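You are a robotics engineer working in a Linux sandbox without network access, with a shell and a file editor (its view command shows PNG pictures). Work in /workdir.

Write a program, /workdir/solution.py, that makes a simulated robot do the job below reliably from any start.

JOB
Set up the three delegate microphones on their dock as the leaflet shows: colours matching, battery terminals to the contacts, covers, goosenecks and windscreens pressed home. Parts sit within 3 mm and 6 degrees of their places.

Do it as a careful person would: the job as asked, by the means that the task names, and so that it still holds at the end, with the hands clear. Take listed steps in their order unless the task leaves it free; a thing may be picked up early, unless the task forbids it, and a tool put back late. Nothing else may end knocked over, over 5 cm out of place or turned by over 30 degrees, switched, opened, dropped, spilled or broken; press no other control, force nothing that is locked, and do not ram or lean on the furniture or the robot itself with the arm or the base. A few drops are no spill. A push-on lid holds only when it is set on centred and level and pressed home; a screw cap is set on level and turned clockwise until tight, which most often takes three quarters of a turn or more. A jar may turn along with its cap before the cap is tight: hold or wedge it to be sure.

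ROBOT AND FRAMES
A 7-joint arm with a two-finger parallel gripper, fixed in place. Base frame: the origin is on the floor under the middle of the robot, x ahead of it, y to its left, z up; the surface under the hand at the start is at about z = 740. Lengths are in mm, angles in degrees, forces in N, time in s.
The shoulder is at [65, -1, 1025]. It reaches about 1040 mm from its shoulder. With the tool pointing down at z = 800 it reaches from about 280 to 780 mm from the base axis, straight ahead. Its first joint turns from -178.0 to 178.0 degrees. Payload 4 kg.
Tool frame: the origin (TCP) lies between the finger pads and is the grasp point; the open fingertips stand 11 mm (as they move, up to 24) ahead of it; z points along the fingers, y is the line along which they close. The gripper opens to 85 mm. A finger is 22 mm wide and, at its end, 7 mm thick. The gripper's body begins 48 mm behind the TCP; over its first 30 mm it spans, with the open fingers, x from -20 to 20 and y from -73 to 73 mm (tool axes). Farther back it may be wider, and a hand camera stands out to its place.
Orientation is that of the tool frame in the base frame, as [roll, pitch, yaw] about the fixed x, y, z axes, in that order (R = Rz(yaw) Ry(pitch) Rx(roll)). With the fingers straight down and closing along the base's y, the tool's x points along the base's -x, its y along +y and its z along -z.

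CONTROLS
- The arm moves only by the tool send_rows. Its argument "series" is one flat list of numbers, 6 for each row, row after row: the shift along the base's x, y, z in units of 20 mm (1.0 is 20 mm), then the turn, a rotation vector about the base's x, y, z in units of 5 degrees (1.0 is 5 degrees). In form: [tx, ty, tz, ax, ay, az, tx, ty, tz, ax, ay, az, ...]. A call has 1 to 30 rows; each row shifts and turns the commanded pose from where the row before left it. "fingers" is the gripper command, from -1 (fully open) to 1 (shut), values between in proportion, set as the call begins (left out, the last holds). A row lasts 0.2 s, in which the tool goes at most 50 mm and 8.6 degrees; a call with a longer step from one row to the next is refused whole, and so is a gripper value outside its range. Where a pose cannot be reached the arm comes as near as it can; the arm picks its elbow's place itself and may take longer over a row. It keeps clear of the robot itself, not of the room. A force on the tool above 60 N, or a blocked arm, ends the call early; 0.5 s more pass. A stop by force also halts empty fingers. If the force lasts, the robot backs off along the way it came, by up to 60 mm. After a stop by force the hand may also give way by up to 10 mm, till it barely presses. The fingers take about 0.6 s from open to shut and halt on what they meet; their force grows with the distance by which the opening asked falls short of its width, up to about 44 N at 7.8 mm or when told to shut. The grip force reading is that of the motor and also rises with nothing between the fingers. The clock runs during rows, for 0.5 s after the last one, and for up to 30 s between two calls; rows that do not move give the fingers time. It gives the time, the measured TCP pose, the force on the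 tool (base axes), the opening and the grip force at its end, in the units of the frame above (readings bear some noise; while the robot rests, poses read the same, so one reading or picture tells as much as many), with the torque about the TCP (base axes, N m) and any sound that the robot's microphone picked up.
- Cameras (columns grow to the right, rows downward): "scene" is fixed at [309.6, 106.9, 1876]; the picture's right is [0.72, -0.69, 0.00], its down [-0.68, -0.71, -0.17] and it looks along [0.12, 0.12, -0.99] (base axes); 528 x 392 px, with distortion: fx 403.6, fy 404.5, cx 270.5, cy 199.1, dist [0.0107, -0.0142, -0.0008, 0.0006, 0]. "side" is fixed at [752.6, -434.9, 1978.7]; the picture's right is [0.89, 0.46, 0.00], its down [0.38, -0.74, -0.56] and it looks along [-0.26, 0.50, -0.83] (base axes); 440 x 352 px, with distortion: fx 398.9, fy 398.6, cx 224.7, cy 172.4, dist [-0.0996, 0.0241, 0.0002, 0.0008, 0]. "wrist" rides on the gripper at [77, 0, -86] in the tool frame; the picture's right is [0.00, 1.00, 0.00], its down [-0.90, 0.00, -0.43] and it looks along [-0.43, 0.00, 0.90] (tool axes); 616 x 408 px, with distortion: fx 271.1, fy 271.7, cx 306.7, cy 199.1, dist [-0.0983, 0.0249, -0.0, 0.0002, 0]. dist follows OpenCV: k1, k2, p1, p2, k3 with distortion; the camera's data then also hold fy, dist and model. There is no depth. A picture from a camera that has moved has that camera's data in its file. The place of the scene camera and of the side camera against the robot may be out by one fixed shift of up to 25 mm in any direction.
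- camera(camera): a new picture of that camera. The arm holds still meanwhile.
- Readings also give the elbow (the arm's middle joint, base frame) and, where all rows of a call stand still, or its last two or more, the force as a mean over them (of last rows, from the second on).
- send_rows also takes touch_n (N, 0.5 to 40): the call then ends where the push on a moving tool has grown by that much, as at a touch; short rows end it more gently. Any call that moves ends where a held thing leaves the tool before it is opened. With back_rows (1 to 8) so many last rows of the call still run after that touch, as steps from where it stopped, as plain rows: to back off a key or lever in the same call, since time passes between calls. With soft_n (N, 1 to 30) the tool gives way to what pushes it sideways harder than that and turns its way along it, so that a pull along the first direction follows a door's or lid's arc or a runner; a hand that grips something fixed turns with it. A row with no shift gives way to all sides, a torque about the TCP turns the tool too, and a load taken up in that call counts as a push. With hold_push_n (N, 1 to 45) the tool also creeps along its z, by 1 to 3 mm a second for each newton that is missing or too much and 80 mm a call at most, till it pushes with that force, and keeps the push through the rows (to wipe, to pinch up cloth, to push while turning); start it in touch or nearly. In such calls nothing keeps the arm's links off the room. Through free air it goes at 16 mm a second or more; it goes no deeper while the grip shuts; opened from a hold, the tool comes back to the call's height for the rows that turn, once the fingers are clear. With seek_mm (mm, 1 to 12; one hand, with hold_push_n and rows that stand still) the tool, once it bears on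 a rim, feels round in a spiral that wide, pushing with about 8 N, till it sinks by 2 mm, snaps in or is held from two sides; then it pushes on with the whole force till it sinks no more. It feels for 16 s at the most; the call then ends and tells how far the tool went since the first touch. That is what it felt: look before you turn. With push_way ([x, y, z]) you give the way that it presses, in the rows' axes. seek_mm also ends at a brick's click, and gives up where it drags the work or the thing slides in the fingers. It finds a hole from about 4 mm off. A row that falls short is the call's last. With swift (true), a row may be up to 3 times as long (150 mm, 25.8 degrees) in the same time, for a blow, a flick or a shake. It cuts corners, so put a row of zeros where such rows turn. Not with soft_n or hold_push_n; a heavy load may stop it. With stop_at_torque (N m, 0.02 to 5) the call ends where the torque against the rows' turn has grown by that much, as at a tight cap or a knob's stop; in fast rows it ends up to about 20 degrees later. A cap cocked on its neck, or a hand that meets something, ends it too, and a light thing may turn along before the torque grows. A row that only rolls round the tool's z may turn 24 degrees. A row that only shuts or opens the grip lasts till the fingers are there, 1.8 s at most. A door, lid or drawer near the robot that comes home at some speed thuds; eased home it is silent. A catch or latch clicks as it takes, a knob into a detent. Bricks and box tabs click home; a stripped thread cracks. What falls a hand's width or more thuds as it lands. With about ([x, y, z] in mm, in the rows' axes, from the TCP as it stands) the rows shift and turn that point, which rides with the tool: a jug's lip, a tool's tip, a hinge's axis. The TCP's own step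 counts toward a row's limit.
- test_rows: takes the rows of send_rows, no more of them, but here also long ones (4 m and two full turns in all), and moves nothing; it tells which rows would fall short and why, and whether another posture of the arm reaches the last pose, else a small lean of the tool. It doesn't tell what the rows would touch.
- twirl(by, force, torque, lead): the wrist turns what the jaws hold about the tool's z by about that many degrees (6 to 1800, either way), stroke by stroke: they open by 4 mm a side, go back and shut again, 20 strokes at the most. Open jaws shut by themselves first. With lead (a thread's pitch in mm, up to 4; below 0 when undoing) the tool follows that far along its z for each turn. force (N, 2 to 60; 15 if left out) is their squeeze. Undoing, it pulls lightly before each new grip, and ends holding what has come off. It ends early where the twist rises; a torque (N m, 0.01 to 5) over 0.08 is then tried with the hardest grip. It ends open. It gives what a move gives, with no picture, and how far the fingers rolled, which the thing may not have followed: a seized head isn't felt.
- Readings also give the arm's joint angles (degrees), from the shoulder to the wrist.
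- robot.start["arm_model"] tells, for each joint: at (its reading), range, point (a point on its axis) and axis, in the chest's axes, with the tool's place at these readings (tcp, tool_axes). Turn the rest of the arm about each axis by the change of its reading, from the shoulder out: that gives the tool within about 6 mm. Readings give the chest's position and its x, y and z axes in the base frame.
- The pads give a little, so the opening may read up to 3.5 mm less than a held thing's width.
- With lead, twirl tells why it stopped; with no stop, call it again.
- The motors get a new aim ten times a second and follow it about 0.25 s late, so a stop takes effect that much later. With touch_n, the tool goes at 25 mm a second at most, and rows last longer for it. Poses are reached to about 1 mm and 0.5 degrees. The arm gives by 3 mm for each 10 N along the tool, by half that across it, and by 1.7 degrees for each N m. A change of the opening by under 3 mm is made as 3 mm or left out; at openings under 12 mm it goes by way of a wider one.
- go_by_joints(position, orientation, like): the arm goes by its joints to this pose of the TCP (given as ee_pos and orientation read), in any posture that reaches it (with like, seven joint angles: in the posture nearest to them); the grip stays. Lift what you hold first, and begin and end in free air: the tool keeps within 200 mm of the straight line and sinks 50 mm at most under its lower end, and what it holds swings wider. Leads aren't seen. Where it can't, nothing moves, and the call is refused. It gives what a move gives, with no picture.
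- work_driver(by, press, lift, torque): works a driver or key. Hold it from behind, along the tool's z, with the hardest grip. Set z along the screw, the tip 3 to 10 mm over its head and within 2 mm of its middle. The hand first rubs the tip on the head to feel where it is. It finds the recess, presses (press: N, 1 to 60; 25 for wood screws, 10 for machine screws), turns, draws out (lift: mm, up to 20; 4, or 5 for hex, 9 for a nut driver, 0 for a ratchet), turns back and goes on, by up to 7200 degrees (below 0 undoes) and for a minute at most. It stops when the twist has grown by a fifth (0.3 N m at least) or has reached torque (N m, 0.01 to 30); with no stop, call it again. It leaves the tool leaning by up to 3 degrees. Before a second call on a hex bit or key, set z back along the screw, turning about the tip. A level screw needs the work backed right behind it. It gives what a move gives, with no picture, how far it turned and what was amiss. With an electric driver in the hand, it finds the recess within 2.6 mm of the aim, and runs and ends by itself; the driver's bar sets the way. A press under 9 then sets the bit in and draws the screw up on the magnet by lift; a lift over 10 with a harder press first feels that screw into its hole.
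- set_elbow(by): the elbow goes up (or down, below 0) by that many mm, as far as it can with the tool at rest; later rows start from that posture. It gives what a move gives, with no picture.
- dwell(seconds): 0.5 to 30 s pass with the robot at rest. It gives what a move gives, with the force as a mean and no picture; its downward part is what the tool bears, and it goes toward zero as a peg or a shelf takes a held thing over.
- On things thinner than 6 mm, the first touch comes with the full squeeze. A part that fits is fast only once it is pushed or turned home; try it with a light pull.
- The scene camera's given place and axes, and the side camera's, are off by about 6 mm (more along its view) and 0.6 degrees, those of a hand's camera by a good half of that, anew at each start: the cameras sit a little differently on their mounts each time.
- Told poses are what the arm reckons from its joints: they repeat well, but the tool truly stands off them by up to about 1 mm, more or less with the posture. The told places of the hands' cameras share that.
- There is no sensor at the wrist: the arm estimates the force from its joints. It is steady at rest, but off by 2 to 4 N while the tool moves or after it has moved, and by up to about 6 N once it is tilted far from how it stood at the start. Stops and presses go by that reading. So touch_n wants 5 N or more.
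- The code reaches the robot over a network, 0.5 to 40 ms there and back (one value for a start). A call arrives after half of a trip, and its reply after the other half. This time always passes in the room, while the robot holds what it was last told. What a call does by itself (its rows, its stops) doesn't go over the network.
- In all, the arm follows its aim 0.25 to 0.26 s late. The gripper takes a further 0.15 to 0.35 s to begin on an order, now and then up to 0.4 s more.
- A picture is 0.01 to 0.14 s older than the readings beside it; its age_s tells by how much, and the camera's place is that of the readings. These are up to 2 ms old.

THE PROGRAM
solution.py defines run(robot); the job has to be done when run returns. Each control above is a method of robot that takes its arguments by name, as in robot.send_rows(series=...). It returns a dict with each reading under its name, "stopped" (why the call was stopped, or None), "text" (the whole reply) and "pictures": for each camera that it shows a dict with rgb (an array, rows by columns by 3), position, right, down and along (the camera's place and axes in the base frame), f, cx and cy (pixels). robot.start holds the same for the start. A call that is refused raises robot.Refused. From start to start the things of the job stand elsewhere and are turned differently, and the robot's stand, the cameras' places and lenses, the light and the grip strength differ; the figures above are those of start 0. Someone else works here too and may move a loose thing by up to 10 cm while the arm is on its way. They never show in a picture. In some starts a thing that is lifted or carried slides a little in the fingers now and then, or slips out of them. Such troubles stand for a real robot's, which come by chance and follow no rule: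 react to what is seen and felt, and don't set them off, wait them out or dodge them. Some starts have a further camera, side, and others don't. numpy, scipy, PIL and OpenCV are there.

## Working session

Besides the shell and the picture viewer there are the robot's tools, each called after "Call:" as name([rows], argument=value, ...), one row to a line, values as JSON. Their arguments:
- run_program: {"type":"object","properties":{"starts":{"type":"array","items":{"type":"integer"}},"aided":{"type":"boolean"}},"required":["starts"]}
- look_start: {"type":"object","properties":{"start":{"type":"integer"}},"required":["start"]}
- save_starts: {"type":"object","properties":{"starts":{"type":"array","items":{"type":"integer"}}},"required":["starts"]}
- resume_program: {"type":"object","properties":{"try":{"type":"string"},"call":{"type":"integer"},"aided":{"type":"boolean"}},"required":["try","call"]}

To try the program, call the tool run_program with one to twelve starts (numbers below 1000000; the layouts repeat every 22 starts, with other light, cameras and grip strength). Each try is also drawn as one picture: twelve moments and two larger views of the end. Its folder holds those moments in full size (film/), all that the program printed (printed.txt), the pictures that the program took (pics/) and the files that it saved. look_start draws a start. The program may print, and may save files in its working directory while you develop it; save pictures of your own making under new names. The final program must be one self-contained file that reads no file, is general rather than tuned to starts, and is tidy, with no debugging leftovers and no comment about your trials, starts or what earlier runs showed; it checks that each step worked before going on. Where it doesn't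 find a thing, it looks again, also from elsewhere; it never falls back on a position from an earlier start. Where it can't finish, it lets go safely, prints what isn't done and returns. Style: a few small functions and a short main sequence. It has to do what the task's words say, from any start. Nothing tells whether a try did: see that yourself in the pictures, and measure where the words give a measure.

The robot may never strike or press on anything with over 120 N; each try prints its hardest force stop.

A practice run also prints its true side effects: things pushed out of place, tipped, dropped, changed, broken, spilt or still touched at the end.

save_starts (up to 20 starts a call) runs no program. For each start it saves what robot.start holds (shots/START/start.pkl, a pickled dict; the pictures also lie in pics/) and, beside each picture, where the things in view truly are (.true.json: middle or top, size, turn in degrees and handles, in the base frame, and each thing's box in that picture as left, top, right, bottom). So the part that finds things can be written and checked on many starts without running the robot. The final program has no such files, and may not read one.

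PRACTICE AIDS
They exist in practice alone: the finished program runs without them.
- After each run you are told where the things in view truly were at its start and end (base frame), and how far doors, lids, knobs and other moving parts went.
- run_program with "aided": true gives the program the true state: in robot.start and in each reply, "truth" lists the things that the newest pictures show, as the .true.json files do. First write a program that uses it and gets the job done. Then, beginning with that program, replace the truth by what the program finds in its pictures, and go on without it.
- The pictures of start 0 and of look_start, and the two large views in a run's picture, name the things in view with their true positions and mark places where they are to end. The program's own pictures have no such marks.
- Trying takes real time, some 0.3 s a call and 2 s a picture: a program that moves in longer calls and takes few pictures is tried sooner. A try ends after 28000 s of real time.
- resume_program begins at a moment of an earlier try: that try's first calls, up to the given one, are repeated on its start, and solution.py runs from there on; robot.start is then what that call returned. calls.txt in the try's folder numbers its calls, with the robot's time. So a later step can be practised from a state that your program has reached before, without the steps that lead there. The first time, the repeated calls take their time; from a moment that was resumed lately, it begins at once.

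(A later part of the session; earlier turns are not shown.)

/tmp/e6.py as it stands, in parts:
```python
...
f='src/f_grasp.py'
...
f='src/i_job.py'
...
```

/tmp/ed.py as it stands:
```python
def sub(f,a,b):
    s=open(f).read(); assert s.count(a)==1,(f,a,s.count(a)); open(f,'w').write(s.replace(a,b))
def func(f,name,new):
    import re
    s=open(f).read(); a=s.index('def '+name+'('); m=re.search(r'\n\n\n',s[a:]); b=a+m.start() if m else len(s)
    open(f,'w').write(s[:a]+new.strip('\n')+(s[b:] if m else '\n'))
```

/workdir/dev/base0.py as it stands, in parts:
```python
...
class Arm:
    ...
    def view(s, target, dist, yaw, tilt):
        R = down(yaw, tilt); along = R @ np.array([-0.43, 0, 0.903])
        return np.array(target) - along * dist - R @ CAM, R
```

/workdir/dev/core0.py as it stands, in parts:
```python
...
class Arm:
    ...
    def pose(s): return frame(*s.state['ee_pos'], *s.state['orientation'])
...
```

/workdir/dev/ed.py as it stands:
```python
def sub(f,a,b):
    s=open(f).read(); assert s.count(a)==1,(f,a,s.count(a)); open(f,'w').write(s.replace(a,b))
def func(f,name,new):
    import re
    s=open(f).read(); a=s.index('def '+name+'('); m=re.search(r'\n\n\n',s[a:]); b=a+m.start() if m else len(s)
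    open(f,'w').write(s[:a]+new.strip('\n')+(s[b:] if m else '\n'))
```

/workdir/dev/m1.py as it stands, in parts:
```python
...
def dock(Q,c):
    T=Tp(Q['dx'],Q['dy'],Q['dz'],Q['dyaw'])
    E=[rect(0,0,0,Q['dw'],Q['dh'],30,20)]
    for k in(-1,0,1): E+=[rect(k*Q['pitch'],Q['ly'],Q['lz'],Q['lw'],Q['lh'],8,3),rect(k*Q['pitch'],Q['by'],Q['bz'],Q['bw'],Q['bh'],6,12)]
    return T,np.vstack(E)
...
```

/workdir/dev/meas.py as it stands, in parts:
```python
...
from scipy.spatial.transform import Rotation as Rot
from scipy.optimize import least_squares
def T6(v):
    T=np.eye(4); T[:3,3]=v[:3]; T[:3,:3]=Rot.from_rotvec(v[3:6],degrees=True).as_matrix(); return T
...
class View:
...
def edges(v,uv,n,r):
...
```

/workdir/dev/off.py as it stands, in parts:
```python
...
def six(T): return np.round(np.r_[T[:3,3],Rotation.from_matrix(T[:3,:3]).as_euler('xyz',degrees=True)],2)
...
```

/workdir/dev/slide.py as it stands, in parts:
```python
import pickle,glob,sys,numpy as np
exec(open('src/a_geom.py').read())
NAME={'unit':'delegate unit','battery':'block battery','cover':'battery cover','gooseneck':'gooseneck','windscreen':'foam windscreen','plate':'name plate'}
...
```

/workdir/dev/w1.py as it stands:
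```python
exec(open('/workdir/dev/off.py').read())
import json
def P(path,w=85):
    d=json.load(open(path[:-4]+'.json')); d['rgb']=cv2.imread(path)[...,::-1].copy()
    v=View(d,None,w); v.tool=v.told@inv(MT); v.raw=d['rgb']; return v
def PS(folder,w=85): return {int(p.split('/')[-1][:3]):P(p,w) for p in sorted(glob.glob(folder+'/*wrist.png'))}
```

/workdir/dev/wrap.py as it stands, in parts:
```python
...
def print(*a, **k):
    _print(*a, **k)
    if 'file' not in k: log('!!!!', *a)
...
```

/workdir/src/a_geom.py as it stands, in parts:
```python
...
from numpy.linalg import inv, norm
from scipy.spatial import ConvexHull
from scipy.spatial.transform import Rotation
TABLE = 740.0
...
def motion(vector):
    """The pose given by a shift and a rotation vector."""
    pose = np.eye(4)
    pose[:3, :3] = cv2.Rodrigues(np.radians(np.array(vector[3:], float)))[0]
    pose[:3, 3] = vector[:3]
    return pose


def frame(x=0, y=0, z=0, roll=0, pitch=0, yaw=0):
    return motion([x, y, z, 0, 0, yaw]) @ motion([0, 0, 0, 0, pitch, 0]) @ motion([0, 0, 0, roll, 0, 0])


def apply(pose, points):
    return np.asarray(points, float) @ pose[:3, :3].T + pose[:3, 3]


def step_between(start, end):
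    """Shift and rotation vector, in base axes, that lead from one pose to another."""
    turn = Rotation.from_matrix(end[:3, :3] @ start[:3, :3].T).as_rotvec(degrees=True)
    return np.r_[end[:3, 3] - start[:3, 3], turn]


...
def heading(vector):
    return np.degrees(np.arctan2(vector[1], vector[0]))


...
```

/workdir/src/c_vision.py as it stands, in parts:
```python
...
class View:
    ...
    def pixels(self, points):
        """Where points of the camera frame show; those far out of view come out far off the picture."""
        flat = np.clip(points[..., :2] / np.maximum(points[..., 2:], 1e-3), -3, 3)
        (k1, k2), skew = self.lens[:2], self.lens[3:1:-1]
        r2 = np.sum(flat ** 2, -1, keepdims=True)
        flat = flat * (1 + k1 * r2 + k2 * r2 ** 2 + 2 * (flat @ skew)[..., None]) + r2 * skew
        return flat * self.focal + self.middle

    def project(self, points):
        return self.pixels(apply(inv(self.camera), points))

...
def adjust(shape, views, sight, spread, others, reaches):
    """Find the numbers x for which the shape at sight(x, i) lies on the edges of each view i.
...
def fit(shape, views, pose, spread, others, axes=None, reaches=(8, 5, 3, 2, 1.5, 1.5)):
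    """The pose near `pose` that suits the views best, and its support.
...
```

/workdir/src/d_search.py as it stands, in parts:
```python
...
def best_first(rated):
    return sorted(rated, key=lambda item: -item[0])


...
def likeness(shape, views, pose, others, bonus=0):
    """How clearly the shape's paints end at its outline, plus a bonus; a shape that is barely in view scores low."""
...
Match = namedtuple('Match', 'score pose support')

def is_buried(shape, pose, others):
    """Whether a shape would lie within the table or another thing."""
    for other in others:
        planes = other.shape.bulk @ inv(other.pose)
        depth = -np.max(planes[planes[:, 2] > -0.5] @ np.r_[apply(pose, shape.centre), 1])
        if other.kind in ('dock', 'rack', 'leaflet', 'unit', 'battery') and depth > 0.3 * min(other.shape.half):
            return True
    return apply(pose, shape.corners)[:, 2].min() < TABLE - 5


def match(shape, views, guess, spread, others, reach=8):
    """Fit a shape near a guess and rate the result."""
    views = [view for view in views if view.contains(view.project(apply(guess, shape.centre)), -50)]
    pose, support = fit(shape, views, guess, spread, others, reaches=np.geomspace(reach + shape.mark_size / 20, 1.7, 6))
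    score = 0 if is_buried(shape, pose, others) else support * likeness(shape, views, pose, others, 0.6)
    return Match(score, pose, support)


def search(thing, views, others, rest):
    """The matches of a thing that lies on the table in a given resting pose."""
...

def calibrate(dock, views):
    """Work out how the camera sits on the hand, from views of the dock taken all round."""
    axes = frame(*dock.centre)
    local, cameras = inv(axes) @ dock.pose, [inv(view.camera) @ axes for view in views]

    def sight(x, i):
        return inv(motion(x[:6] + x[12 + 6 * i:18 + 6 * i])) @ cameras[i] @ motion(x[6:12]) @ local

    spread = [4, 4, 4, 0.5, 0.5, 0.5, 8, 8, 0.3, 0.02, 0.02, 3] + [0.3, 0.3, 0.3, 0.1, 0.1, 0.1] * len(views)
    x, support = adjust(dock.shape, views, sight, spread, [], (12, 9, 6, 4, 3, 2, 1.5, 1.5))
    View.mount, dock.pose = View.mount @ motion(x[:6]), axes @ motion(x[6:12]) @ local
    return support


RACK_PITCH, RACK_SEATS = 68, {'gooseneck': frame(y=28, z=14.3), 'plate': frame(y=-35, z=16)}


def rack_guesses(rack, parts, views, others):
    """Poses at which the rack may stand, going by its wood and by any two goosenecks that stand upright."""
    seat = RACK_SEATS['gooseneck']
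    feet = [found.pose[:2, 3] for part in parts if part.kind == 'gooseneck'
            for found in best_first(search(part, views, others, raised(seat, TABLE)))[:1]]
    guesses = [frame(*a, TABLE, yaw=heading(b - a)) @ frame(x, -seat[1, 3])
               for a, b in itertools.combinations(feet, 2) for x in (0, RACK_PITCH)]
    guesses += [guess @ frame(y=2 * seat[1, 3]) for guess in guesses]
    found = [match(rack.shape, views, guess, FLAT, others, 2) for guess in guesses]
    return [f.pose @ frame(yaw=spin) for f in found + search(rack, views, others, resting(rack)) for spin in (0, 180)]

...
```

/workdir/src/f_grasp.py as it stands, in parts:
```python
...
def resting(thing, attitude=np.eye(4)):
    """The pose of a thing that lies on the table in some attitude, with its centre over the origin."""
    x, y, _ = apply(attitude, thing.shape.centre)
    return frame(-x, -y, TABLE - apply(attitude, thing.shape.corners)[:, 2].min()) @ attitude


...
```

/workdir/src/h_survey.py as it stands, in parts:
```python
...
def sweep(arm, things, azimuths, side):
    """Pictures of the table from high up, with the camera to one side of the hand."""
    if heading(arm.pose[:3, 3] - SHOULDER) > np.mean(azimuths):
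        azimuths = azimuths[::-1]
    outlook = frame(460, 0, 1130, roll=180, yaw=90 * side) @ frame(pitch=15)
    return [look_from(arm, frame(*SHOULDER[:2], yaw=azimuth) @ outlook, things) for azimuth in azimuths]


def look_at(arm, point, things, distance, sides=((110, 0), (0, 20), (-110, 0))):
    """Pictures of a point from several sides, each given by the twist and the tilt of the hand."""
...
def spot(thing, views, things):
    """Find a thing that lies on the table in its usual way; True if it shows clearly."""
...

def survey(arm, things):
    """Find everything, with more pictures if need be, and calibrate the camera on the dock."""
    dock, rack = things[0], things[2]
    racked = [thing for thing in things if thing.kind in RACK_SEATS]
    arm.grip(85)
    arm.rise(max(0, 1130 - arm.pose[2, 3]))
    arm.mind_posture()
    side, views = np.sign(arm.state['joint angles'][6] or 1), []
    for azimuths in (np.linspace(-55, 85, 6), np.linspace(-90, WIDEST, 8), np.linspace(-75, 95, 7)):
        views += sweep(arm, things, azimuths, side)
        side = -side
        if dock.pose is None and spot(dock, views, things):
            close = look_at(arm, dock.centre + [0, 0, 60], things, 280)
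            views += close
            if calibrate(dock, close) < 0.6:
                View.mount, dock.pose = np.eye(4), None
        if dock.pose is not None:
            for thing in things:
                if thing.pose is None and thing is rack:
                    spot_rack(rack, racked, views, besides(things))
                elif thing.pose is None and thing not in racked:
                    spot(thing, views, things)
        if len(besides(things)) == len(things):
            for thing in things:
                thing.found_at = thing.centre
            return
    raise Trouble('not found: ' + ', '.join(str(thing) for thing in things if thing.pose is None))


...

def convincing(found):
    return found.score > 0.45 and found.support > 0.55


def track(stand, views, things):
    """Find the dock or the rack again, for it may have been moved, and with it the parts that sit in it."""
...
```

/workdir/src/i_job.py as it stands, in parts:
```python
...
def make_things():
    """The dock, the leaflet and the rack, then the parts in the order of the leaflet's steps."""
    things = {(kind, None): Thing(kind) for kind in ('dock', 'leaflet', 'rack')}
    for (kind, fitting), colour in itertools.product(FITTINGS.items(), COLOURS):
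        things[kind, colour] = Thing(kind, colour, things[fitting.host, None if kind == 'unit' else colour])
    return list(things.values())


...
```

```bash
cd /workdir; cat dev/off.py; cat dev/w5.py; cat dev/w6.py; cat dev/w8.py; cat dev/state.py; ls runs | tail -30; ls keep; df -h /workdir | tail -1
```

```text
# offline helpers: load the program's parts and saved pictures
import glob,pickle,sys,time
exec(''.join(open(f).read() for f in sorted(glob.glob('/workdir/src/*.py'))))
MT=np.eye(4); MT[:3,:3]=np.array([[0,1,0],[-.9023,0,-.4311],[-.4311,0,.9023]]).T; MT[:3,3]=[76.9,0,-86.7]
def load(path,w=85):
    d=pickle.load(open(path,'rb')); st=d['st']
    v=View(d,None,st.get('gripper_width',w)); v.tool=frame(*st['ee_pos'],*st['orientation']) if 'ee_pos' in st else v.told@inv(MT); v.raw=d['rgb']; v.st=st; return v
def L(run,name,w=85): return load(glob.glob(f'/workdir/runs/{run}/x_{name}.pkl')[0],w)
def draw(v,items,others=(),sc=3,crop=None,hand=False,text=''):
    im=cv2.resize(v.raw[...,::-1],None,fx=sc,fy=sc,interpolation=cv2.INTER_CUBIC)
    allp=[]
    for th,pose in items:
        line=outline(th.shape,v,inv(v.camera)@pose,[o for o in others if o is not th])
        for p,pa in zip(line.pixels,line.paints):
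            q=np.round((p+.5)*sc-.5).astype(int); cv2.circle(im,(int(q[0]),int(q[1])),1 if sc>2 else 0,(0,255,255) if pa<8 else (255,255,0),-1)
        allp.append(line.pixels)
    if hand:
        g=np.mgrid[0:v.size[1]:1,0:v.size[0]:1][::-1].reshape(2,-1).T
        flat=cv2.undistortPoints(((g-v.middle)/v.focal).reshape(-1,1,2),np.eye(3),v.lens)[:,0]
        P=apply(v.camera,np.c_[flat,np.ones(len(flat))]*400)
        m=v.hidden(P,[]).reshape(v.size[1],v.size[0]).astype('u1')
        cs,_=cv2.findContours(cv2.resize(m,None,fx=sc,fy=sc,interpolation=0),cv2.RETR_LIST,cv2.CHAIN_APPROX_NONE); cv2.drawContours(im,cs,-1,(0,0,255),1)
    if crop:
        p=np.concatenate(allp); c=((p.min(0)+p.max(0))/2 if len(p) else v.middle)*sc; c=np.clip(c,crop/2,np.array(im.shape[1::-1])-crop/2).astype(int)
        im=im[c[1]-crop//2:c[1]+crop//2,c[0]-crop//2:c[0]+crop//2].copy()
    cv2.putText(im,text,(4,14),0,.5,(255,255,255),3); cv2.putText(im,text,(4,14),0,.5,(0,0,0),1)
    return im
def sheet(ims,cols,out='a'):
    h=max(i.shape[0] for i in ims); w=max(i.shape[1] for i in ims)
    ims=[cv2.copyMakeBorder(i,0,h-i.shape[0],0,w-i.shape[1],0) for i in ims]
    while len(ims)%cols: ims.append(np.zeros_like(ims[0]))
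    cv2.imwrite(f'/workdir/v/{out}.png',np.vstack([np.hstack(ims[i:i+cols]) for i in range(0,len(ims),cols)]))
def six(T): return np.round(np.r_[T[:3,3],Rotation.from_matrix(T[:3,:3]).as_euler('xyz',degrees=True)],2)
np.set_printoptions(suppress=True,linewidth=200,precision=2)
def ortho(v,T,w,h,s,text=''):
    "rectified picture of the plane z=0 of frame T, w x h mm, s px/mm, with 5 mm ticks"
    g=np.mgrid[0:int(h*s),0:int(w*s)].astype(float); P=np.stack([(g[1]+.5)/s-w/2,h/2-(g[0]+.5)/s,0*g[0]],-1)
    uv=v.project(apply(T,P)).astype('f4'); im=cv2.remap(np.ascontiguousarray(v.raw[...,::-1]),uv,None,cv2.INTER_CUBIC)
    for k in range(-40,41):
        c=(0,0,255) if k==0 else (0,255,255); l=12 if k%2==0 else 6; x=int((w/2+5*k)*s); y=int((h/2+5*k)*s)
        cv2.line(im,(x,0),(x,l),c); cv2.line(im,(0,y),(l,y),c); cv2.line(im,(x,im.shape[0]),(x,im.shape[0]-l),c); cv2.line(im,(im.shape[1],y),(im.shape[1]-l,y),c)
    cv2.putText(im,text,(14,26),0,.5,(255,255,255),1); return im
_T={}
def V(run,n):
    "a logged view, with the things as they were believed to be"
    d=pickle.load(open(glob.glob(f'/workdir/runs/{run}*/v{n:03d}.pkl')[0],'rb')); d['rgb']=cv2.imdecode(d['rgb'],1); st=d['st']
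    View.mount=d['mount']; v=View(d,frame(*st['ee_pos'],*st['orientation']),st['gripper_width']); v.raw=d['rgb']; v.st=st; v.d=d
    if not _T: _T.update({(t.kind,t.colour):t for t in make_things()})
    for k,c,p,done in d['things']: _T[k,c].pose=p; _T[k,c].done=done
    v.T=_T; v.things=list(_T.values()); return v
exec(open('/workdir/dev/w1.py').read())
vs=PS('/workdir/keep/p3313',24); things=make_things()
poses,View.mount=pickle.load(open('/workdir/keep/s3313.pkl','rb'))
for t,p in zip(things,poses): t.pose=p
for t in things: t.found_at=t.centre if t.pose is not None else np.array([300,300,740.])
for i,p in enumerate([(134,510),(638,-93),(208,411),(472,566)]): things[3+i].found_at=np.array([*p,740.])
w=[t for t in things if str(t)=='windscreen (green)'][0]
exec(open('/workdir/dev/w5.py').read())
m=plan(w,things); print(m.cost,m.host,m.grasp.opening,six(m.grasp.tool),six(m.target@inv(m.grasp.in_hand)))
for k in (701,706,710): print(k,six(vs[k].tool))
def who(tools,balls): return [(str(t),round(clearance(tools,balls,[t],-np.inf),1)) for t in besides(things,w) if clearance(tools,balls,[t],-np.inf)<10]
for k,op in ((701,m.grasp.opening),(706,24),(710,35),(710,85)):
    print(k,op)
    for h in (0,25,50,75,100,150,200,250,300): 
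        T=within_reach(raised(vs[k].tool,h)); print('  ',h,six(T)[:3],who([T],hand_balls(op)))
exec(open('/workdir/dev/w5.py').read())
import re
class A:
    edge_on=False
    def hold(s,p,ih): s.held,s.in_hand,p.pose=p,ih,s.pose@ih
_bf=best_first
def best_first(r):
    global R; R=list(r); return _bf(R)
def show(): return ' '.join('%2d'%(100*x[0]) for x in R)
for name,ks in (('red',(609,611,617,619)),('green',(639,641,648,650))):
    w=[t for t in things if str(t)==f'windscreen ({name})'][0]
    a=A(); a.pose=vs[ks[0]].tool; w.origin=frame(pitch=90)
    s=seats(w)[0]; a.hold(w,inv(a.pose)@raised(s,44)@frame(yaw=heading(inv(s)[:3,:3]@a.pose[:3,1])-90))
    for k in (ks[0],)*3+ks:
        a.pose=vs[k].tool; a.hold(w,a.in_hand); r=check_grip(a,vs[k],things); print(k,r,swivel(a,vs[k]),show())
n=0;out=[]
for f in sorted(glob.glob('/workdir/runs/0*/log.txt')):
    run=f.split('/')[-2]
    if run<'014': continue
    for m in re.finditer(r'FELT windscreen \((\w+)\) \w+ off seat \[(.*?)\]\n  #\d+ LOOK v(\d+)\n  GRIP.*\n',open(f).read()):
        if abs(float(m[2].split(',')[0]))>8: continue
        v=V(run,int(m[3])); w=v.T['windscreen',m[1]]; a=A(); a.pose=v.tool; a.hold(w,inv(v.tool)@w.pose); w.origin=frame(pitch=90)
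        r=check_grip(a,v,v.things); s=swivel(a,v); n+=1; out.append(norm(s))
        if norm(s)>1: print(run,m[3],m[1],r,s,show())
print(n,np.unique(np.round(out),return_counts=True))
# state.py run view : code that restores the belief at a logged view
import sys,glob,pickle,numpy as np
run,n=sys.argv[1],int(sys.argv[2]); f=glob.glob(f'/workdir/runs/{run}*/')[0]
d=pickle.load(open(f+f'v{n:03d}.pkl','rb'))
first=next(x for x in (pickle.load(open(p,'rb')) for p in sorted(glob.glob(f+'v*.pkl'))) if all(t[2] is not None for t in x['things']))
r=lambda p: None if p is None else np.round(p,5).tolist()
print('\n\ndef restore(robot):\n    arm, things = Arm(robot), make_things()')
print('    View.mount = np.array(%r)'%r(d['mount']))
print('    for t, (pose, done, at) in zip(things, %r):'%[(r(t[2]),t[3],r(u[2][:3,3])) for t,u in zip(d['things'],first['things'])])
print('        t.pose, t.done, t.found_at = pose and np.array(pose), done, np.array(at)')
print('    return arm, things, {(t.kind, t.colour): t for t in things}')
029_start3303
029_start3304
029_start3305
029_start3306
029_start3307
029_start3308
029_start3309
029_start3310
030_start3300
031_start3301
032_start3302
033_start3303
034_start3304
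035_start3305
036_start3306
037_start3307
038_start3308
039_start3309
040_start3310
041_start3311
041_start3312
041_start3313
041_start3314
041_start3315
041_start3316
041_start3317
041_start3318
041_start3319
041_start3320
041_start3321
p3313
p3316
s3313.pkl
src_029
/dev/vda        252G  5.3G   76G   7% /
```

```bash
cd /workdir; cat > /tmp/e1.py <<'EOF'
exec(open('dev/ed.py').read())
sub('src/a_geom.py','from scipy.spatial import ConvexHull','from scipy.optimize import least_squares\nfrom scipy.spatial import ConvexHull')
func('src/d_search.py','calibrate','''
def calibrate(dock, views):
    """Work out how the camera sits on the hand, from views of the dock taken all round; gives the support.

    A first estimate comes from where each view alone has the dock. It is then refined on the edges.
    """
    axes, corners = frame(*dock.centre), dock.shape.corners
    local, cameras = inv(axes) @ dock.pose, [inv(view.camera) @ axes for view in views]
    spread = [4, 4, 4, 0.5, 0.5, 0.5, 8, 8, 0.3, 0.02, 0.02, 3] + [0.3, 0.3, 0.3, 0.1, 0.1, 0.1] * len(views)
    seen = [(i, view, view.project(apply(found.pose, corners))) for i, view in enumerate(views)
            for found in best_first(search(dock, [view], [], resting(dock)))[:1] if convincing(found)]

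    def sight(x, i):
        return inv(motion(x[:6] + x[12 + 6 * i:18 + 6 * i])) @ cameras[i] @ motion(x[6:12]) @ local

    def misses(x):
        offsets = [(view.pixels(apply(sight(x, i), corners)) - pixels).ravel() for i, view, pixels in seen]
        return np.concatenate([x / spread, *offsets])

    rough = least_squares(misses, np.zeros(len(spread)), loss='soft_l1', f_scale=2).x
    results = [adjust(dock.shape, views, lambda x, i: sight(rough + x, i), spread, [], reaches)
               for reaches in ((4, 3, 2, 1.5, 1.5), (12, 9, 6, 4, 3, 2, 1.5, 1.5))]
    x, support = max(results, key=lambda result: result[1])
    x = x + rough
    View.mount, dock.pose = View.mount @ motion(x[:6]), axes @ motion(x[6:12]) @ local
    return support
''')
EOF
python /tmp/e1.py; ls runs/041_start3311/ runs/041_start3311/pics | head -40; head -40 runs/041_start3311/calls.txt | cut -c1-150
```

```text
runs/041_start3311/:
calls.txt
film
film.png
pics
printed.txt
solution.py

runs/041_start3311/pics:
000_scene.json
000_scene.png
000_side.json
000_side.png
000_wrist.json
000_wrist.png
006_wrist.json
006_wrist.png
008_wrist.json
008_wrist.png
011_wrist.json
011_wrist.png
013_wrist.json
013_wrist.png
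016_wrist.json
016_wrist.png
018_wrist.json
018_wrist.png
021_wrist.json
021_wrist.png
023_wrist.json
023_wrist.png
027_wrist.json
027_wrist.png
032_wrist.json
032_wrist.png
039_wrist.json
039_wrist.png
042_wrist.json
042_wrist.png
048_wrist.json
1 1.2 s send_rows
2 3.5 s send_rows
3 7.7 s send_rows
4 9.0 s set_elbow
5 9.1 s camera
6 12.5 s send_rows
7 12.5 s camera
8 15.9 s send_rows
9 16.0 s camera
10 19.4 s send_rows
11 19.4 s camera
12 22.8 s send_rows
13 22.8 s camera
14 26.2 s send_rows
15 26.3 s camera
16 43.3 s send_rows
17 43.3 s camera
18 47.7 s send_rows
19 47.8 s camera
20 52.2 s send_rows
21 53.0 s set_elbow
22 53.0 s camera
23 84.0 s send_rows
24 90.1 s send_rows
25 90.2 s camera
26 91.0 s send_rows
27 94.4 s send_rows
28 96.0 s send_rows
29 96.9 s send_rows
30 99.9 s send_rows
31 100.0 s camera
32 101.6 s send_rows
33 101.6 s camera
34 103.3 s send_rows
35 106.0 s send_rows
36 107.4 s send_rows
37 108.9 s send_rows
38 109.0 s camera
39 110.1 s send_rows
40 114.6 s send_rows
```

```bash
cd /workdir; cat > dev/x1.py <<'EOF'
exec(open('/workdir/dev/w1.py').read())
import sys
rng=np.random.default_rng(int(sys.argv[1]))
for run in sys.argv[2:]:
    ps=sorted(glob.glob(f'/workdir/runs/{run}/pics/*wrist.png'))[1:10]
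    vs=[P(p) for p in ps]; told=[v.told for v in vs]; ref=None; out=[]
    for k in range(5):
        e=motion(rng.normal(size=6)*[4,4,4,.45,.45,.45]) if k else np.eye(4)
        for v,t in zip(vs,told): v.told=t@e
        View.mount=np.eye(4); things=make_things(); dock=things[0]; t0=time.time()
        if not spot(dock,vs[:6],things): out.append('nospot'); continue
        t0=time.time(); s=calibrate(dock,vs[6:]); m=e@View.mount
        if ref is None: ref=m; print(run,'mount',six(m),'dock',six(dock.pose),'%.1fs'%(time.time()-t0))
        d=step_between(ref,m); out.append('%.2f(%.1f/%.2f|%.0f)'%(s,norm(d[:3]),norm(d[3:]),norm(step_between(np.eye(4),inv(m)@e@e@inv(e) if 0 else View.mount)[:3])))
    print('   ',*out,flush=True)
EOF
export OMP_NUM_THREADS=1 OPENBLAS_NUM_THREADS=1
(python dev/x1.py 1 041_start331{1,2,3,4,5,6} > /tmp/o1 2>&1 &) ; python dev/x1.py 2 041_start331{7,8,9} 041_start332{0,1} > /tmp/o2 2>&1; sleep 30; cat /tmp/o1 /tmp/o2
```

```text
041_start3311 mount [ 1.97  2.52 -1.75 -0.07 -0.11  0.07] dock [446.58 -67.   739.71  -0.02   0.03 -87.53] 6.2s
    0.70(0.0/0.00|4) 0.70(0.7/0.17|3) 0.70(0.2/0.18|5) 0.70(0.8/0.16|6) 0.70(0.6/0.23|6)
041_start3312 mount [ 0.27  3.91  1.5  -0.08  0.14  0.25] dock [422.5  238.87 740.66  -0.07   0.09 -93.75] 5.7s
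    0.71(0.0/0.00|4) 0.71(0.8/0.11|16) nospot 0.71(1.0/0.27|11) 0.71(0.6/0.22|8)
041_start3313 mount [ 0.83  0.35  4.68  0.27 -0.14  0.09] dock [641.18 277.79 740.01   0.05  -0.   -44.09] 8.2s
    0.69(0.0/0.00|5) nospot 0.68(0.9/0.17|5) nospot 0.69(0.4/0.20|12)
041_start3314 mount [ 0.53  2.34  1.81 -0.   -0.17  0.06] dock [441.83 328.68 740.13   0.03   0.04 -47.8 ] 6.3s
    0.73(0.0/0.00|3) 0.73(1.1/0.63|3) 0.74(0.7/0.46|5) 0.72(0.2/0.11|5) 0.73(1.1/0.94|5)
041_start3315 mount [-1.41  3.08  6.62 -0.18 -0.56  0.04] dock [485.77 315.82 739.68   0.04  -0.09 -41.97] 7.6s
    0.70(0.0/0.00|7) nospot 0.71(0.5/0.39|2) nospot nospot
041_start3317 mount [-1.21  0.73  1.72  0.21 -0.15 -0.07] dock [443.05 387.93 739.75  -0.05   0.04 122.83] 8.2s
    0.70(0.0/0.00|2) nospot 0.71(0.9/0.23|3) 0.70(0.7/0.29|4) 0.70(0.2/0.17|5)
041_start3318 mount [-1.66 -2.39  0.56 -0.43  0.09 -0.15] dock [558.92  65.14 740.78  -0.12   0.04  -0.39] 7.1s
    0.69(0.0/0.00|3) nospot 0.69(0.9/0.20|6) 0.69(0.6/0.64|8) nospot
041_start3319 mount [-0.6   0.02 -2.29 -0.42  0.14  0.02] dock [462.36 329.49 739.5    0.02   0.08 -50.27] 7.4s
    0.73(0.0/0.00|2) 0.72(0.4/0.26|11) 0.73(0.5/0.29|13) 0.73(0.7/0.50|4) nospot
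041_start3320 mount [-1.78 -4.11  1.82 -0.04 -0.19  0.13] dock [542.78 356.01 740.22   0.01  -0.08 -43.53] 9.3s
    0.75(0.0/0.00|5) 0.75(1.2/0.73|7) 0.75(0.6/0.13|8) 0.75(1.0/0.41|6) 0.75(0.6/0.17|8)
041_start3321 mount [ 3.14  1.15  4.48 -0.15 -0.25 -0.1 ] dock [556.23 353.6  740.39   0.01  -0.01 134.24] 6.9s
    0.71(0.0/0.00|6) 0.71(0.9/0.15|10) 0.70(1.3/0.31|3) 0.71(1.1/0.70|7) nospot
```

```bash
cd /workdir; cat /tmp/o1 | tail -2; grep -h CALIB runs/*/log.txt | awk '{print $2}' | sort -n | uniq -c | tr '\n' ';'
cat > /tmp/e2.py <<'EOF'
exec(open('dev/ed.py').read())
sub('src/d_search.py','''def calibrate(dock, views):''','''def glimpse(dock, view):
    """The best match of the dock in one view alone, for the views disagree till the camera is calibrated."""
    return max(search(dock, [view], [], resting(dock)), key=lambda found: found.score, default=Match(0, None, 0))


def calibrate(dock, views):''')
sub('src/d_search.py','''for i, view in enumerate(views)
            for found in best_first(search(dock, [view], [], resting(dock)))[:1] if convincing(found)]''','''for i, view in enumerate(views)
            if convincing(found := glimpse(dock, view))]''')
sub('src/h_survey.py','''def convincing(found):
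    return found.score > 0.45 and found.support > 0.55


''','')
sub('src/d_search.py','''def is_buried(''','''def convincing(found):
    return found.score > 0.45 and found.support > 0.55


def is_buried(''')
sub('src/h_survey.py','''def survey(arm, things):
    """Find everything, with more pictures if need be, and calibrate the camera on the dock."""''','''def spot_dock(arm, views, things):
    """Find the dock and calibrate the camera on it; gives the pictures taken for that."""
    dock = things[0]
    found = best_first(glimpse(dock, view) for view in views)[0]
    if found.score < 0.2:
        return []
    dock.pose = found.pose
    close = look_at(arm, dock.centre + [0, 0, 60], things, 280)
    if calibrate(dock, close) < 0.57:
        View.mount, dock.pose = np.eye(4), None
    return close


def survey(arm, things):
    """Find everything, with more pictures if need be."""''')
sub('src/h_survey.py','''        views += sweep(arm, things, azimuths, side)
        side = -side
        if dock.pose is None and spot(dock, views, things):
            close = look_at(arm, dock.centre + [0, 0, 60], things, 280)
            views += close
            if calibrate(dock, close) < 0.6:
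                View.mount, dock.pose = np.eye(4), None
''','''        latest, side = sweep(arm, things, azimuths, side), -side
        views += latest + (spot_dock(arm, latest, things) if dock.pose is None else [])
''')
EOF
python /tmp/e2.py
cat > dev/x1.py <<'EOF'
exec(open('/workdir/dev/w1.py').read())
import sys
rng=np.random.default_rng(int(sys.argv[1]))
for run in sys.argv[2:]:
    ps=sorted(glob.glob(f'/workdir/runs/{run}/pics/*wrist.png'))[1:10]
    vs=[P(p) for p in ps]; told=[v.told for v in vs]; ref=None; out=[]
    for k in range(4):
        e=motion(rng.normal(size=6)*[4.5,4.5,4.5,.5,.5,.5]) if k else np.eye(4)
        for v,t in zip(vs,told): v.told=t@e
        View.mount=np.eye(4); things=make_things(); dock=things[0]; t0=time.time()
        g=best_first(glimpse(dock,v) for v in vs[:6]); dock.pose=g[0].pose
        s=calibrate(dock,vs[6:]); m=e@View.mount
        if ref is None: ref=m; print(run,'mount',six(m),'dock',six(dock.pose),'%.1fs'%(time.time()-t0),['%.2f'%f.score for f in g])
        d=step_between(ref,m); out.append('%.2f>%.2f(%.1f/%.2f|%.0f)'%(g[0].score,s,norm(d[:3]),norm(d[3:]),norm(View.mount[:3,3])))
    print('   ',*out,flush=True)
EOF
export OMP_NUM_THREADS=1 OPENBLAS_NUM_THREADS=1
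python dev/x1.py 1 041_start331{6,2,3,4,5} > /tmp/o1 2>&1 & python dev/x1.py 2 041_start331{1,7,8,9} 041_start332{0,1} > /tmp/o2 2>&1; wait; cat /tmp/o1 /tmp/o2
```

```text
041_start3316 mount [ 3.44 -4.14 -1.09  0.13  0.49  0.21] dock [485.3  394.02 740.42  -0.05   0.02 -56.83] 7.6s
    0.72(0.0/0.00|5) 0.72(1.0/0.47|10) nospot nospot 0.72(0.6/0.11|5)
      4 0.66;      1 0.68;     10 0.69;      7 0.70;     11 0.71;      9 0.72;     10 0.73;      8 0.74;      1 0.75;041_start3316 mount [ 3.38 -4.26 -0.79  0.13  0.51  0.16] dock [485.39 394.   740.11  -0.01  -0.05 -56.76] 20.2s ['0.93', '0.89', '0.81', '0.12', '0.00', '0.00']
    0.93>0.72(0.0/0.00|5) 0.86>0.72(0.8/0.19|9) 0.97>0.72(0.2/0.19|9) 0.95>0.72(0.4/0.16|7)
041_start3312 mount [ 0.06  3.77  2.05 -0.07  0.19  0.16] dock [422.62 238.79 740.07   0.    -0.02 -93.64] 17.8s ['0.86', '0.85', '0.76', '0.13', '0.07', '0.00']
    0.86>0.71(0.0/0.00|4) 0.88>0.71(0.4/0.26|6) 0.84>0.71(0.5/0.08|17) 0.79>0.71(1.1/0.33|14)
041_start3313 mount [ 0.82  0.35  4.59  0.26 -0.14  0.08] dock [641.15 277.77 740.09  -0.    -0.   -44.09] 18.0s ['0.82', '0.78', '0.76', '0.27', '0.00', '0.00']
    0.82>0.69(0.0/0.00|5) 0.87>0.69(0.4/0.21|9) 0.83>0.69(0.4/0.21|7) 0.80>0.68(0.3/0.25|5)
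041_start3314 mount [ 0.51  2.27  1.88 -0.01 -0.16  0.03] dock [441.86 328.65 740.04   0.01  -0.01 -47.76] 16.0s ['0.84', '0.79', '0.73', '0.11', '0.00', '0.00']
    0.84>0.73(0.0/0.00|3) 0.76>0.73(1.0/0.17|8) 0.73>0.73(0.6/0.26|6) 0.84>0.73(0.7/0.31|9)
041_start3315 mount [-1.33  3.28  6.31 -0.17 -0.58  0.12] dock [485.66 315.85 740.02   0.01   0.01 -42.06] 17.4s ['0.89', '0.80', '0.64', '0.10', '0.00', '0.00']
    0.89>0.70(0.0/0.00|7) 0.93>0.71(0.8/0.59|6) 0.92>0.71(0.4/0.33|6) 0.81>0.53(4.3/0.18|9)
041_start3311 mount [ 1.99  2.54 -1.82 -0.07 -0.11  0.07] dock [446.59 -67.01 739.78   0.02   0.02 -87.52] 22.3s ['0.84', '0.82', '0.79', '0.09', '0.07', '0.07']
    0.84>0.70(0.0/0.00|4) 0.87>0.71(1.7/0.43|3) 0.83>0.70(0.9/0.25|4) 0.73>0.70(0.7/0.32|7)
041_start3317 mount [-1.16  0.85  1.35  0.21 -0.16 -0.05] dock [442.99 387.92 740.17  -0.02   0.01 122.81] 20.8s ['0.81', '0.80', '0.09', '0.08', '0.00', '0.00']
    0.81>0.70(0.0/0.00|2) 0.75>0.70(0.4/0.16|5) 0.72>0.70(1.1/0.58|9) 0.77>0.70(0.4/0.17|6)
041_start3318 mount [-1.68 -2.67  1.29 -0.43  0.09 -0.08] dock [559.01  65.26 740.03   0.01   0.02  -0.46] 20.7s ['0.88', '0.85', '0.80', '0.15', '0.12', '0.10']
    0.88>0.69(0.0/0.00|3) 0.73>0.68(0.9/0.65|9) 0.87>0.69(0.8/0.50|5) 0.87>0.69(0.6/0.29|11)
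041_start3319 mount [-0.65  0.11 -2.63 -0.43  0.16 -0.05] dock [462.38 329.42 739.85  -0.     0.   -50.19] 14.6s ['0.86', '0.75', '0.73', '0.10', '0.00', '0.00']
    0.86>0.73(0.0/0.00|3) 0.55>0.72(0.5/0.26|14) 0.86>0.73(0.6/0.42|5) 0.57>0.44(10.6/0.31|14)
041_start3320 mount [-1.76 -4.09  1.86 -0.03 -0.19  0.14] dock [542.77 356.02 740.18   0.01  -0.06 -43.55] 17.8s ['0.91', '0.88', '0.80', '0.12', '0.00', '0.00']
    0.91>0.75(0.0/0.00|5) 0.76>0.75(1.3/0.75|8) 0.79>0.75(0.3/0.17|8) 0.84>0.75(1.1/0.53|7)
041_start3321 mount [ 3.11  0.99  4.69 -0.16 -0.24 -0.12] dock [556.3  353.58 740.14  -0.01   0.05 134.26] 16.3s ['0.69', '0.67', '0.09', '0.09', '0.00', '0.00']
    0.69>0.71(0.0/0.00|6) 0.71>0.71(0.8/0.19|6) 0.71>0.71(0.9/0.17|10) 0.68>0.70(1.7/0.34|3)
```

```bash
cd /workdir; cat > /tmp/e3.py <<'EOF'
exec(open('dev/ed.py').read())
func('src/d_search.py','glimpse','''
def glimpse(dock, view):
    """The best match of the dock in one view alone, for the views disagree till the camera is calibrated."""
    found = [match(dock.shape, [view], flat.pose, (5, 5, 6, 0.6, 0.6, 2), [], 4)
             for flat in best_first(search(dock, [view], [], resting(dock)))[:3]]
    return max(found, key=lambda option: option.score, default=Match(0, None, 0))
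''')
sub('src/h_survey.py','''    dock.pose = found.pose
    close =''','''    dock.pose = frame(*found.pose[:2, 3], TABLE, yaw=heading(found.pose[:3, 0]))
    close =''')
EOF
python /tmp/e3.py
sed -i 's/dock.pose=g\[0\].pose/dock.pose=frame(*g[0].pose[:2,3],TABLE,yaw=heading(g[0].pose[:3,0]))/' dev/x1.py
export OMP_NUM_THREADS=1 OPENBLAS_NUM_THREADS=1
python dev/x1.py 1 041_start331{6,2,3,4,5} > /tmp/o1 2>&1 & python dev/x1.py 2 041_start331{1,7,8,9} 041_start332{0,1} > /tmp/o2 2>&1; wait; cat /tmp/o1 /tmp/o2 | cut -c1-170
```

```text
041_start3316 mount [ 3.22 -4.22 -0.7   0.14  0.52  0.3 ] dock [485.34 394.05 740.02   0.    -0.   -56.9 ] 16.9s ['0.96', '0.88', '0.79', '0.12', '0.00', '0.00']
    0.96>0.72(0.0/0.00|5) 0.96>0.72(0.3/0.12|9) 0.97>0.72(0.2/0.16|9) 0.96>0.72(0.4/0.16|7)
041_start3312 mount [-0.02  3.68  2.11 -0.08  0.19  0.22] dock [422.63 238.84 740.01   0.    -0.   -93.7 ] 15.9s ['0.87', '0.86', '0.78', '0.14', '0.07', '0.00']
    0.87>0.71(0.0/0.00|4) 0.86>0.71(0.2/0.20|6) 0.86>0.71(0.4/0.07|17) 0.82>0.42(9.9/0.31|10)
041_start3313 mount [ 0.91  0.42  4.65  0.27 -0.16  0.11] dock [641.15 277.77 740.04   0.    -0.   -44.12] 18.0s ['0.96', '0.90', '0.82', '0.27', '0.00', '0.00']
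    0.96>0.69(0.0/0.00|5) 0.91>0.69(0.1/0.16|9) 0.91>0.69(0.3/0.19|7) 0.94>0.69(0.4/0.24|5)
041_start3314 mount [ 0.62  2.24  1.89 -0.02 -0.18  0.04] dock [441.84 328.63 740.03   0.    -0.   -47.78] 13.0s ['0.88', '0.79', '0.72', '0.11', '0.00', '0.00']
    0.88>0.73(0.0/0.00|3) 0.87>0.72(0.9/0.16|7) 0.88>0.73(0.5/0.22|6) 0.87>0.73(0.7/0.29|9)
041_start3315 mount [-1.19  3.27  6.31 -0.17 -0.6   0.14] dock [485.65 315.82 740.03   0.    -0.   -42.09] 16.0s ['0.90', '0.87', '0.73', '0.09', '0.00', '0.00']
    0.90>0.71(0.0/0.00|7) 0.93>0.71(0.7/0.57|5) 0.91>0.71(0.1/0.28|6) 0.87>0.70(0.3/0.19|10)
041_start3311 mount [ 2.    2.56 -2.03 -0.08 -0.11  0.08] dock [446.54 -67.03 740.     0.    -0.   -87.53] 18.7s ['0.87', '0.86', '0.78', '0.09', '0.07', '0.07']
    0.87>0.70(0.0/0.00|4) 0.91>0.70(0.7/0.30|4) 0.89>0.70(0.6/0.26|4) 0.18>0.26(7.0/0.40|1)
041_start3317 mount [-1.02  0.95  1.48  0.23 -0.18 -0.07] dock [443.02 387.92 740.02   0.    -0.   122.82] 19.1s ['0.79', '0.78', '0.09', '0.08', '0.00', '0.00']
    0.79>0.70(0.0/0.00|2) 0.80>0.70(0.1/0.16|6) 0.11>0.20(9.1/1.61|1) 0.80>0.70(0.3/0.15|6)
041_start3318 mount [-1.79 -2.95  1.28 -0.48  0.11 -0.12] dock [559.03  65.22 740.04   0.     0.    -0.42] 19.5s ['0.89', '0.86', '0.82', '0.15', '0.12', '0.11']
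    0.89>0.69(0.0/0.00|4) 0.90>0.68(1.0/0.61|9) 0.89>0.69(0.8/0.47|5) 0.88>0.69(0.3/0.26|11)
041_start3319 mount [-0.71  0.01 -2.77 -0.45  0.17 -0.06] dock [462.39 329.38 740.     0.     0.   -50.18] 14.5s ['0.84', '0.14', '0.13', '0.10', '0.00', '0.00']
    0.84>0.73(0.0/0.00|3) 0.14>0.13(14.6/0.86|1) 0.84>0.73(0.6/0.41|5) 0.16>0.16(12.5/0.73|3)
041_start3320 mount [-1.55 -4.15  2.   -0.04 -0.24  0.23] dock [542.68 356.07 740.05   0.    -0.   -43.65] 17.5s ['0.97', '0.89', '0.82', '0.12', '0.00', '0.00']
    0.97>0.75(0.0/0.00|5) 0.97>0.75(1.0/0.69|8) 0.96>0.76(0.2/0.15|8) 0.97>0.76(1.0/0.51|7)
041_start3321 mount [ 3.45  0.93  4.84 -0.16 -0.3  -0.1 ] dock [556.27 353.63 740.04   0.     0.   134.23] 13.6s ['0.77', '0.71', '0.10', '0.09', '0.00', '0.00']
    0.77>0.71(0.0/0.00|6) 0.71>0.71(0.5/0.15|6) 0.77>0.71(0.7/0.13|11) 0.71>0.71(0.7/0.20|3)
```

```bash
cd /workdir; cat > /tmp/e3.py <<'EOF'
exec(open('dev/ed.py').read())
func('src/d_search.py','glimpse','''
def glimpses(dock, view):
    """The poses of the dock that one view alone suggests, with their support; the best first."""
    fits = [fit(dock.shape, [view], found.pose, (5, 5, 6, 0.6, 0.6, 2), [])
            for found in best_first(search(dock, [view], [], resting(dock)))[:3] if found.score > 0.2]
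    return best_first((support, pose) for pose, support in fits)
''')
sub('src/d_search.py','''    seen = [(i, view, view.project(apply(found.pose, corners))) for i, view in enumerate(views)
            if convincing(found := glimpse(dock, view))]''','''    seen = [(i, view, view.project(apply(pose, corners))) for i, view in enumerate(views)
            for support, pose in glimpses(dock, view)[:1] if support > 0.5]''')
func('src/h_survey.py','spot_dock','''
def spot_dock(arm, views, things):
    """Find the dock and calibrate the camera on it; gives the pictures taken for that."""
    dock = things[0]
    found = best_first((support * likeness(dock.shape, [view], pose, [], 0.6), pose)
                       for view in views for support, pose in glimpses(dock, view))
    if not found:
        return []
    pose = found[0][1]
    dock.pose = frame(*pose[:2, 3], TABLE, yaw=heading(pose[:3, 0]))
    close = look_at(arm, dock.centre + [0, 0, 60], things, 280)
    if calibrate(dock, close) < 0.57:
        View.mount, dock.pose = np.eye(4), None
    return close
''')
EOF
python /tmp/e3.py
cat > dev/x1.py <<'EOF'
exec(open('/workdir/dev/w1.py').read())
import sys
rng=np.random.default_rng(int(sys.argv[1]))
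_cal=calibrate
def calibrate(d,v):
    global S; S=_cal(d,v); return S
for run in sys.argv[2:]:
    ps=sorted(glob.glob(f'/workdir/runs/{run}/pics/*wrist.png'))[1:10]
    vs=[P(p) for p in ps]; told=[v.told for v in vs]; ref=None; out=[]
    look_at=lambda *a: vs[6:]
    for k in range(4):
        e=motion(rng.normal(size=6)*[4.5,4.5,4.5,.5,.5,.5]) if k else np.eye(4)
        for v,t in zip(vs,told): v.told=t@e
        View.mount=np.eye(4); things=make_things(); dock=things[0]; t0=time.time(); S=0
        spot_dock(None,vs[:6],things); m=e@View.mount
        if ref is None: ref=m; print(run,'mount',six(m),'dock',six(dock.pose),'%.1fs'%(time.time()-t0))
        d=step_between(ref,m); out.append('%.2f(%.1f/%.2f|%.0f)'%(S,norm(d[:3]),norm(d[3:]),norm((inv(e)@ref)[:3,3])))
    print('   ',*out,flush=True)
EOF
export OMP_NUM_THREADS=1 OPENBLAS_NUM_THREADS=1
python dev/x1.py 1 041_start331{6,2,3,4,5} > /tmp/o1 2>&1 & python dev/x1.py 2 041_start331{1,7,8,9} 041_start332{0,1} > /tmp/o2 2>&1; wait; cat /tmp/o1 /tmp/o2 | cut -c1-170
```

```text
041_start3316 mount [ 3.21 -4.21 -0.7   0.14  0.53  0.3 ] dock [485.34 394.05 740.02   0.    -0.   -56.9 ] 15.7s
    0.72(0.0/0.00|5) 0.72(0.3/0.12|8) 0.72(0.2/0.16|9) 0.72(0.4/0.16|8)
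041_start3312 mount [-0.03  3.69  2.11 -0.08  0.19  0.22] dock [422.63 238.84 740.01   0.    -0.   -93.7 ] 16.9s
    0.71(0.0/0.00|4) 0.71(0.2/0.20|6) 0.71(0.4/0.07|17) 0.71(0.4/0.25|13)
041_start3313 mount [ 0.93  0.43  4.65  0.28 -0.16  0.11] dock [641.15 277.78 740.04   0.    -0.   -44.12] 16.1s
    0.69(0.0/0.00|5) 0.69(0.1/0.16|9) 0.69(0.3/0.19|7) 0.69(0.4/0.23|5)
041_start3314 mount [ 0.63  2.25  1.89 -0.01 -0.18  0.04] dock [441.84 328.62 740.03   0.    -0.   -47.78] 13.9s
    0.73(0.0/0.00|3) 0.73(0.7/0.14|8) 0.73(0.5/0.22|6) 0.73(0.6/0.29|9)
041_start3315 mount [-1.19  3.28  6.32 -0.17 -0.6   0.14] dock [485.65 315.82 740.03   0.    -0.   -42.09] 15.8s
    0.71(0.0/0.00|7) 0.71(0.7/0.57|6) 0.71(0.1/0.27|6) 0.71(0.3/0.19|11)
041_start3311 mount [ 2.    2.57 -2.03 -0.08 -0.11  0.08] dock [446.54 -67.03 740.     0.    -0.   -87.53] 17.1s
    0.70(0.0/0.00|4) 0.70(0.7/0.29|5) 0.70(0.6/0.26|5) 0.70(0.5/0.30|8)
041_start3317 mount [-1.    0.96  1.48  0.24 -0.18 -0.07] dock [443.01 387.92 740.03   0.    -0.   122.82] 19.6s
    0.70(0.0/0.00|2) 0.70(0.1/0.16|6) 0.70(0.3/0.49|9) 0.70(0.3/0.15|6)
041_start3318 mount [-1.8  -2.95  1.28 -0.48  0.11 -0.12] dock [559.03  65.22 740.04   0.     0.    -0.42] 17.5s
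    0.69(0.0/0.00|4) 0.68(1.0/0.61|9) 0.69(0.8/0.46|5) 0.69(0.3/0.26|11)
041_start3319 mount [-0.71  0.02 -2.77 -0.45  0.17 -0.05] dock [462.39 329.37 740.     0.     0.   -50.18] 14.1s
    0.73(0.0/0.00|3) 0.73(0.3/0.24|14) 0.73(0.6/0.41|4) 0.73(0.8/0.30|15)
041_start3320 mount [-1.55 -4.14  2.   -0.03 -0.24  0.23] dock [542.68 356.07 740.05   0.    -0.   -43.65] 16.5s
    0.75(0.0/0.00|5) 0.75(1.0/0.69|7) 0.76(0.2/0.15|8) 0.76(1.0/0.50|7)
041_start3321 mount [ 3.5   0.94  4.84 -0.16 -0.31 -0.11] dock [556.27 353.63 740.04   0.     0.   134.24] 14.2s
    0.71(0.0/0.00|6) 0.71(0.5/0.15|6) 0.71(0.7/0.13|10) 0.71(0.7/0.20|4)
```

```bash
cd /workdir; export OMP_NUM_THREADS=1 OPENBLAS_NUM_THREADS=1; cat runs/041_start3313/printed.txt | tail -20; python dev/w6.py 2>&1 | cut -c1-200; sed -n 630,730p runs/041_start3313/calls.txt | awk '{printf "%s:%s:%s ", $1,$2,substr($4,1,3)}'
```

```text
  File "solution.py", line 1574, in install
    if not relocate(arm, part, things):
           ~~~~~~~~^^^^^^^^^^^^^^^^^^^
  File "solution.py", line 1314, in relocate
    found = [f for f in candidates(part, views, things) if f.score > 0.25 and is_workable(f.pose[:3, 3])]
                        ~~~~~~~~~~^^^^^^^^^^^^^^^^^^^^^
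  File "solution.py", line 1287, in candidates
    found += hunt(part.shape, views, others, place, attitudes(part))
             ~~~~^^^^^^^^^^^^^^^^^^^^^^^^^^^^^^^^^^^^^^^^^^^^^^^^^^^
  File "solution.py", line 561, in hunt
    pose = frame(*meeting_point(views, pixels) - place) @ pose
                  ~~~~~~~~~~~~~^^^^^^^^^^^^^^^
  File "solution.py", line 547, in meeting_point
    return np.linalg.solve(sum(across), sum(a @ eye for a, eye in zip(across, eyes)))
           ~~~~~~~~~~~~~~~^^^^^^^^^^^^^^^^^^^^^^^^^^^^^^^^^^^^^^^^^^^^^^^^^^^^^^^^^^^
    r = gufunc(a, b, signature=signature)
    raise LinAlgError("Singular matrix")
numpy.linalg.LinAlgError: Singular matrix
17.091101193991356 None 43 [684.29 399.21 768.21 180.   -10.    67.04] [476.14 225.76 768.44 180.     5.    30.  ]
701 [651.44 431.54 822.63 133.39 -46.43  14.5 ]
706 [664.1  417.25 792.97 133.53 -46.79  16.59]
710 [647.24 430.94 844.87 133.53 -46.75  16.59]
701 43
   0 [651.44 431.54 822.63] []
   25 [651.44 431.54 847.63] []
   50 [651.44 431.54 872.63] []
   75 [651.44 431.54 897.63] [('windscreen (red)', np.float64(9.9))]
   100 [651.44 431.54 922.63] []
   150 [650.6  430.21 972.63] []
   200 [ 646.16  423.18 1022.63] []
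   250 [ 639.76  413.06 1072.63] []
   300 [ 631.31  399.68 1122.63] []
706 24
   0 [664.1  417.25 792.97] [('gooseneck (red)', np.float64(1.2))]
   25 [664.1  417.25 817.97] [('gooseneck (red)', np.float64(1.6))]
   50 [664.1  417.25 842.97] [('gooseneck (red)', np.float64(2.0)), ('windscreen (red)', np.float64(2.8))]
   75 [664.1  417.25 867.97] [('gooseneck (red)', np.float64(3.4)), ('windscreen (red)', np.float64(-3.2))]
   100 [664.1  417.25 892.97] [('gooseneck (red)', np.float64(6.6)), ('windscreen (red)', np.float64(-0.9))]
   150 [664.1  417.25 942.97] []
   200 [664.1  417.25 992.97] []
   250 [ 664.1   417.25 1042.97] []
   300 [ 657.83  407.81 1092.97] []
710 35
   0 [647.24 430.94 844.87] []
   25 [647.24 430.94 869.87] []
   50 [647.24 430.94 894.87] []
   75 [647.24 430.94 919.87] []
   100 [647.24 430.94 944.87] []
   150 [647.24 430.94 994.87] []
   200 [ 646.81  430.25 1044.87] []
   250 [ 639.61  418.69 1094.87] []
   300 [ 630.33  403.76 1144.87] []
710 85
   0 [647.24 430.94 844.87] [('gooseneck (red)', np.float64(0.2)), ('windscreen (red)', np.float64(9.1))]
   25 [647.24 430.94 869.87] [('gooseneck (red)', np.float64(0.6)), ('windscreen (red)', np.float64(-1.2))]
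   50 [647.24 430.94 894.87] [('gooseneck (red)', np.float64(1.8)), ('windscreen (red)', np.float64(-4.5))]
   75 [647.24 430.94 919.87] [('gooseneck (red)', np.float64(7.5)), ('windscreen (red)', np.float64(-2.1))]
   100 [647.24 430.94 944.87] []
   150 [647.24 430.94 994.87] []
   200 [ 646.81  430.25 1044.87] []
   250 [ 639.61  418.69 1094.87] []
   300 [ 630.33  403.76 1144.87] []
630:984.1:sen 631:985.6:sen 632:986.9:sen 633:988.2:sen 634:989.3:sen 635:990.8:sen 636:992.1:sen 637:997.2:sen 638:997.2:cam 639:1001.8:sen 640:1001.8:cam 641:1006.4:sen 642:1006.4:cam 643:1028.5:sen 644:1028.5:cam 645:1032.9:sen 646:1032.9:cam 647:1038.1:sen 648:1038.1:cam 649:1057.9:sen 650:1064.0:sen 651:1065.2:set 652:1065.2:cam 653:1066.0:sen 654:1068.9:sen 655:1070.0:sen 656:1070.9:sen 657:1071.7:cam 658:1073.1:sen 659:1074.6:sen 660:1076.1:sen 661:1076.7:cam 662:1077.3:cam 663:1078.2:cam 
```

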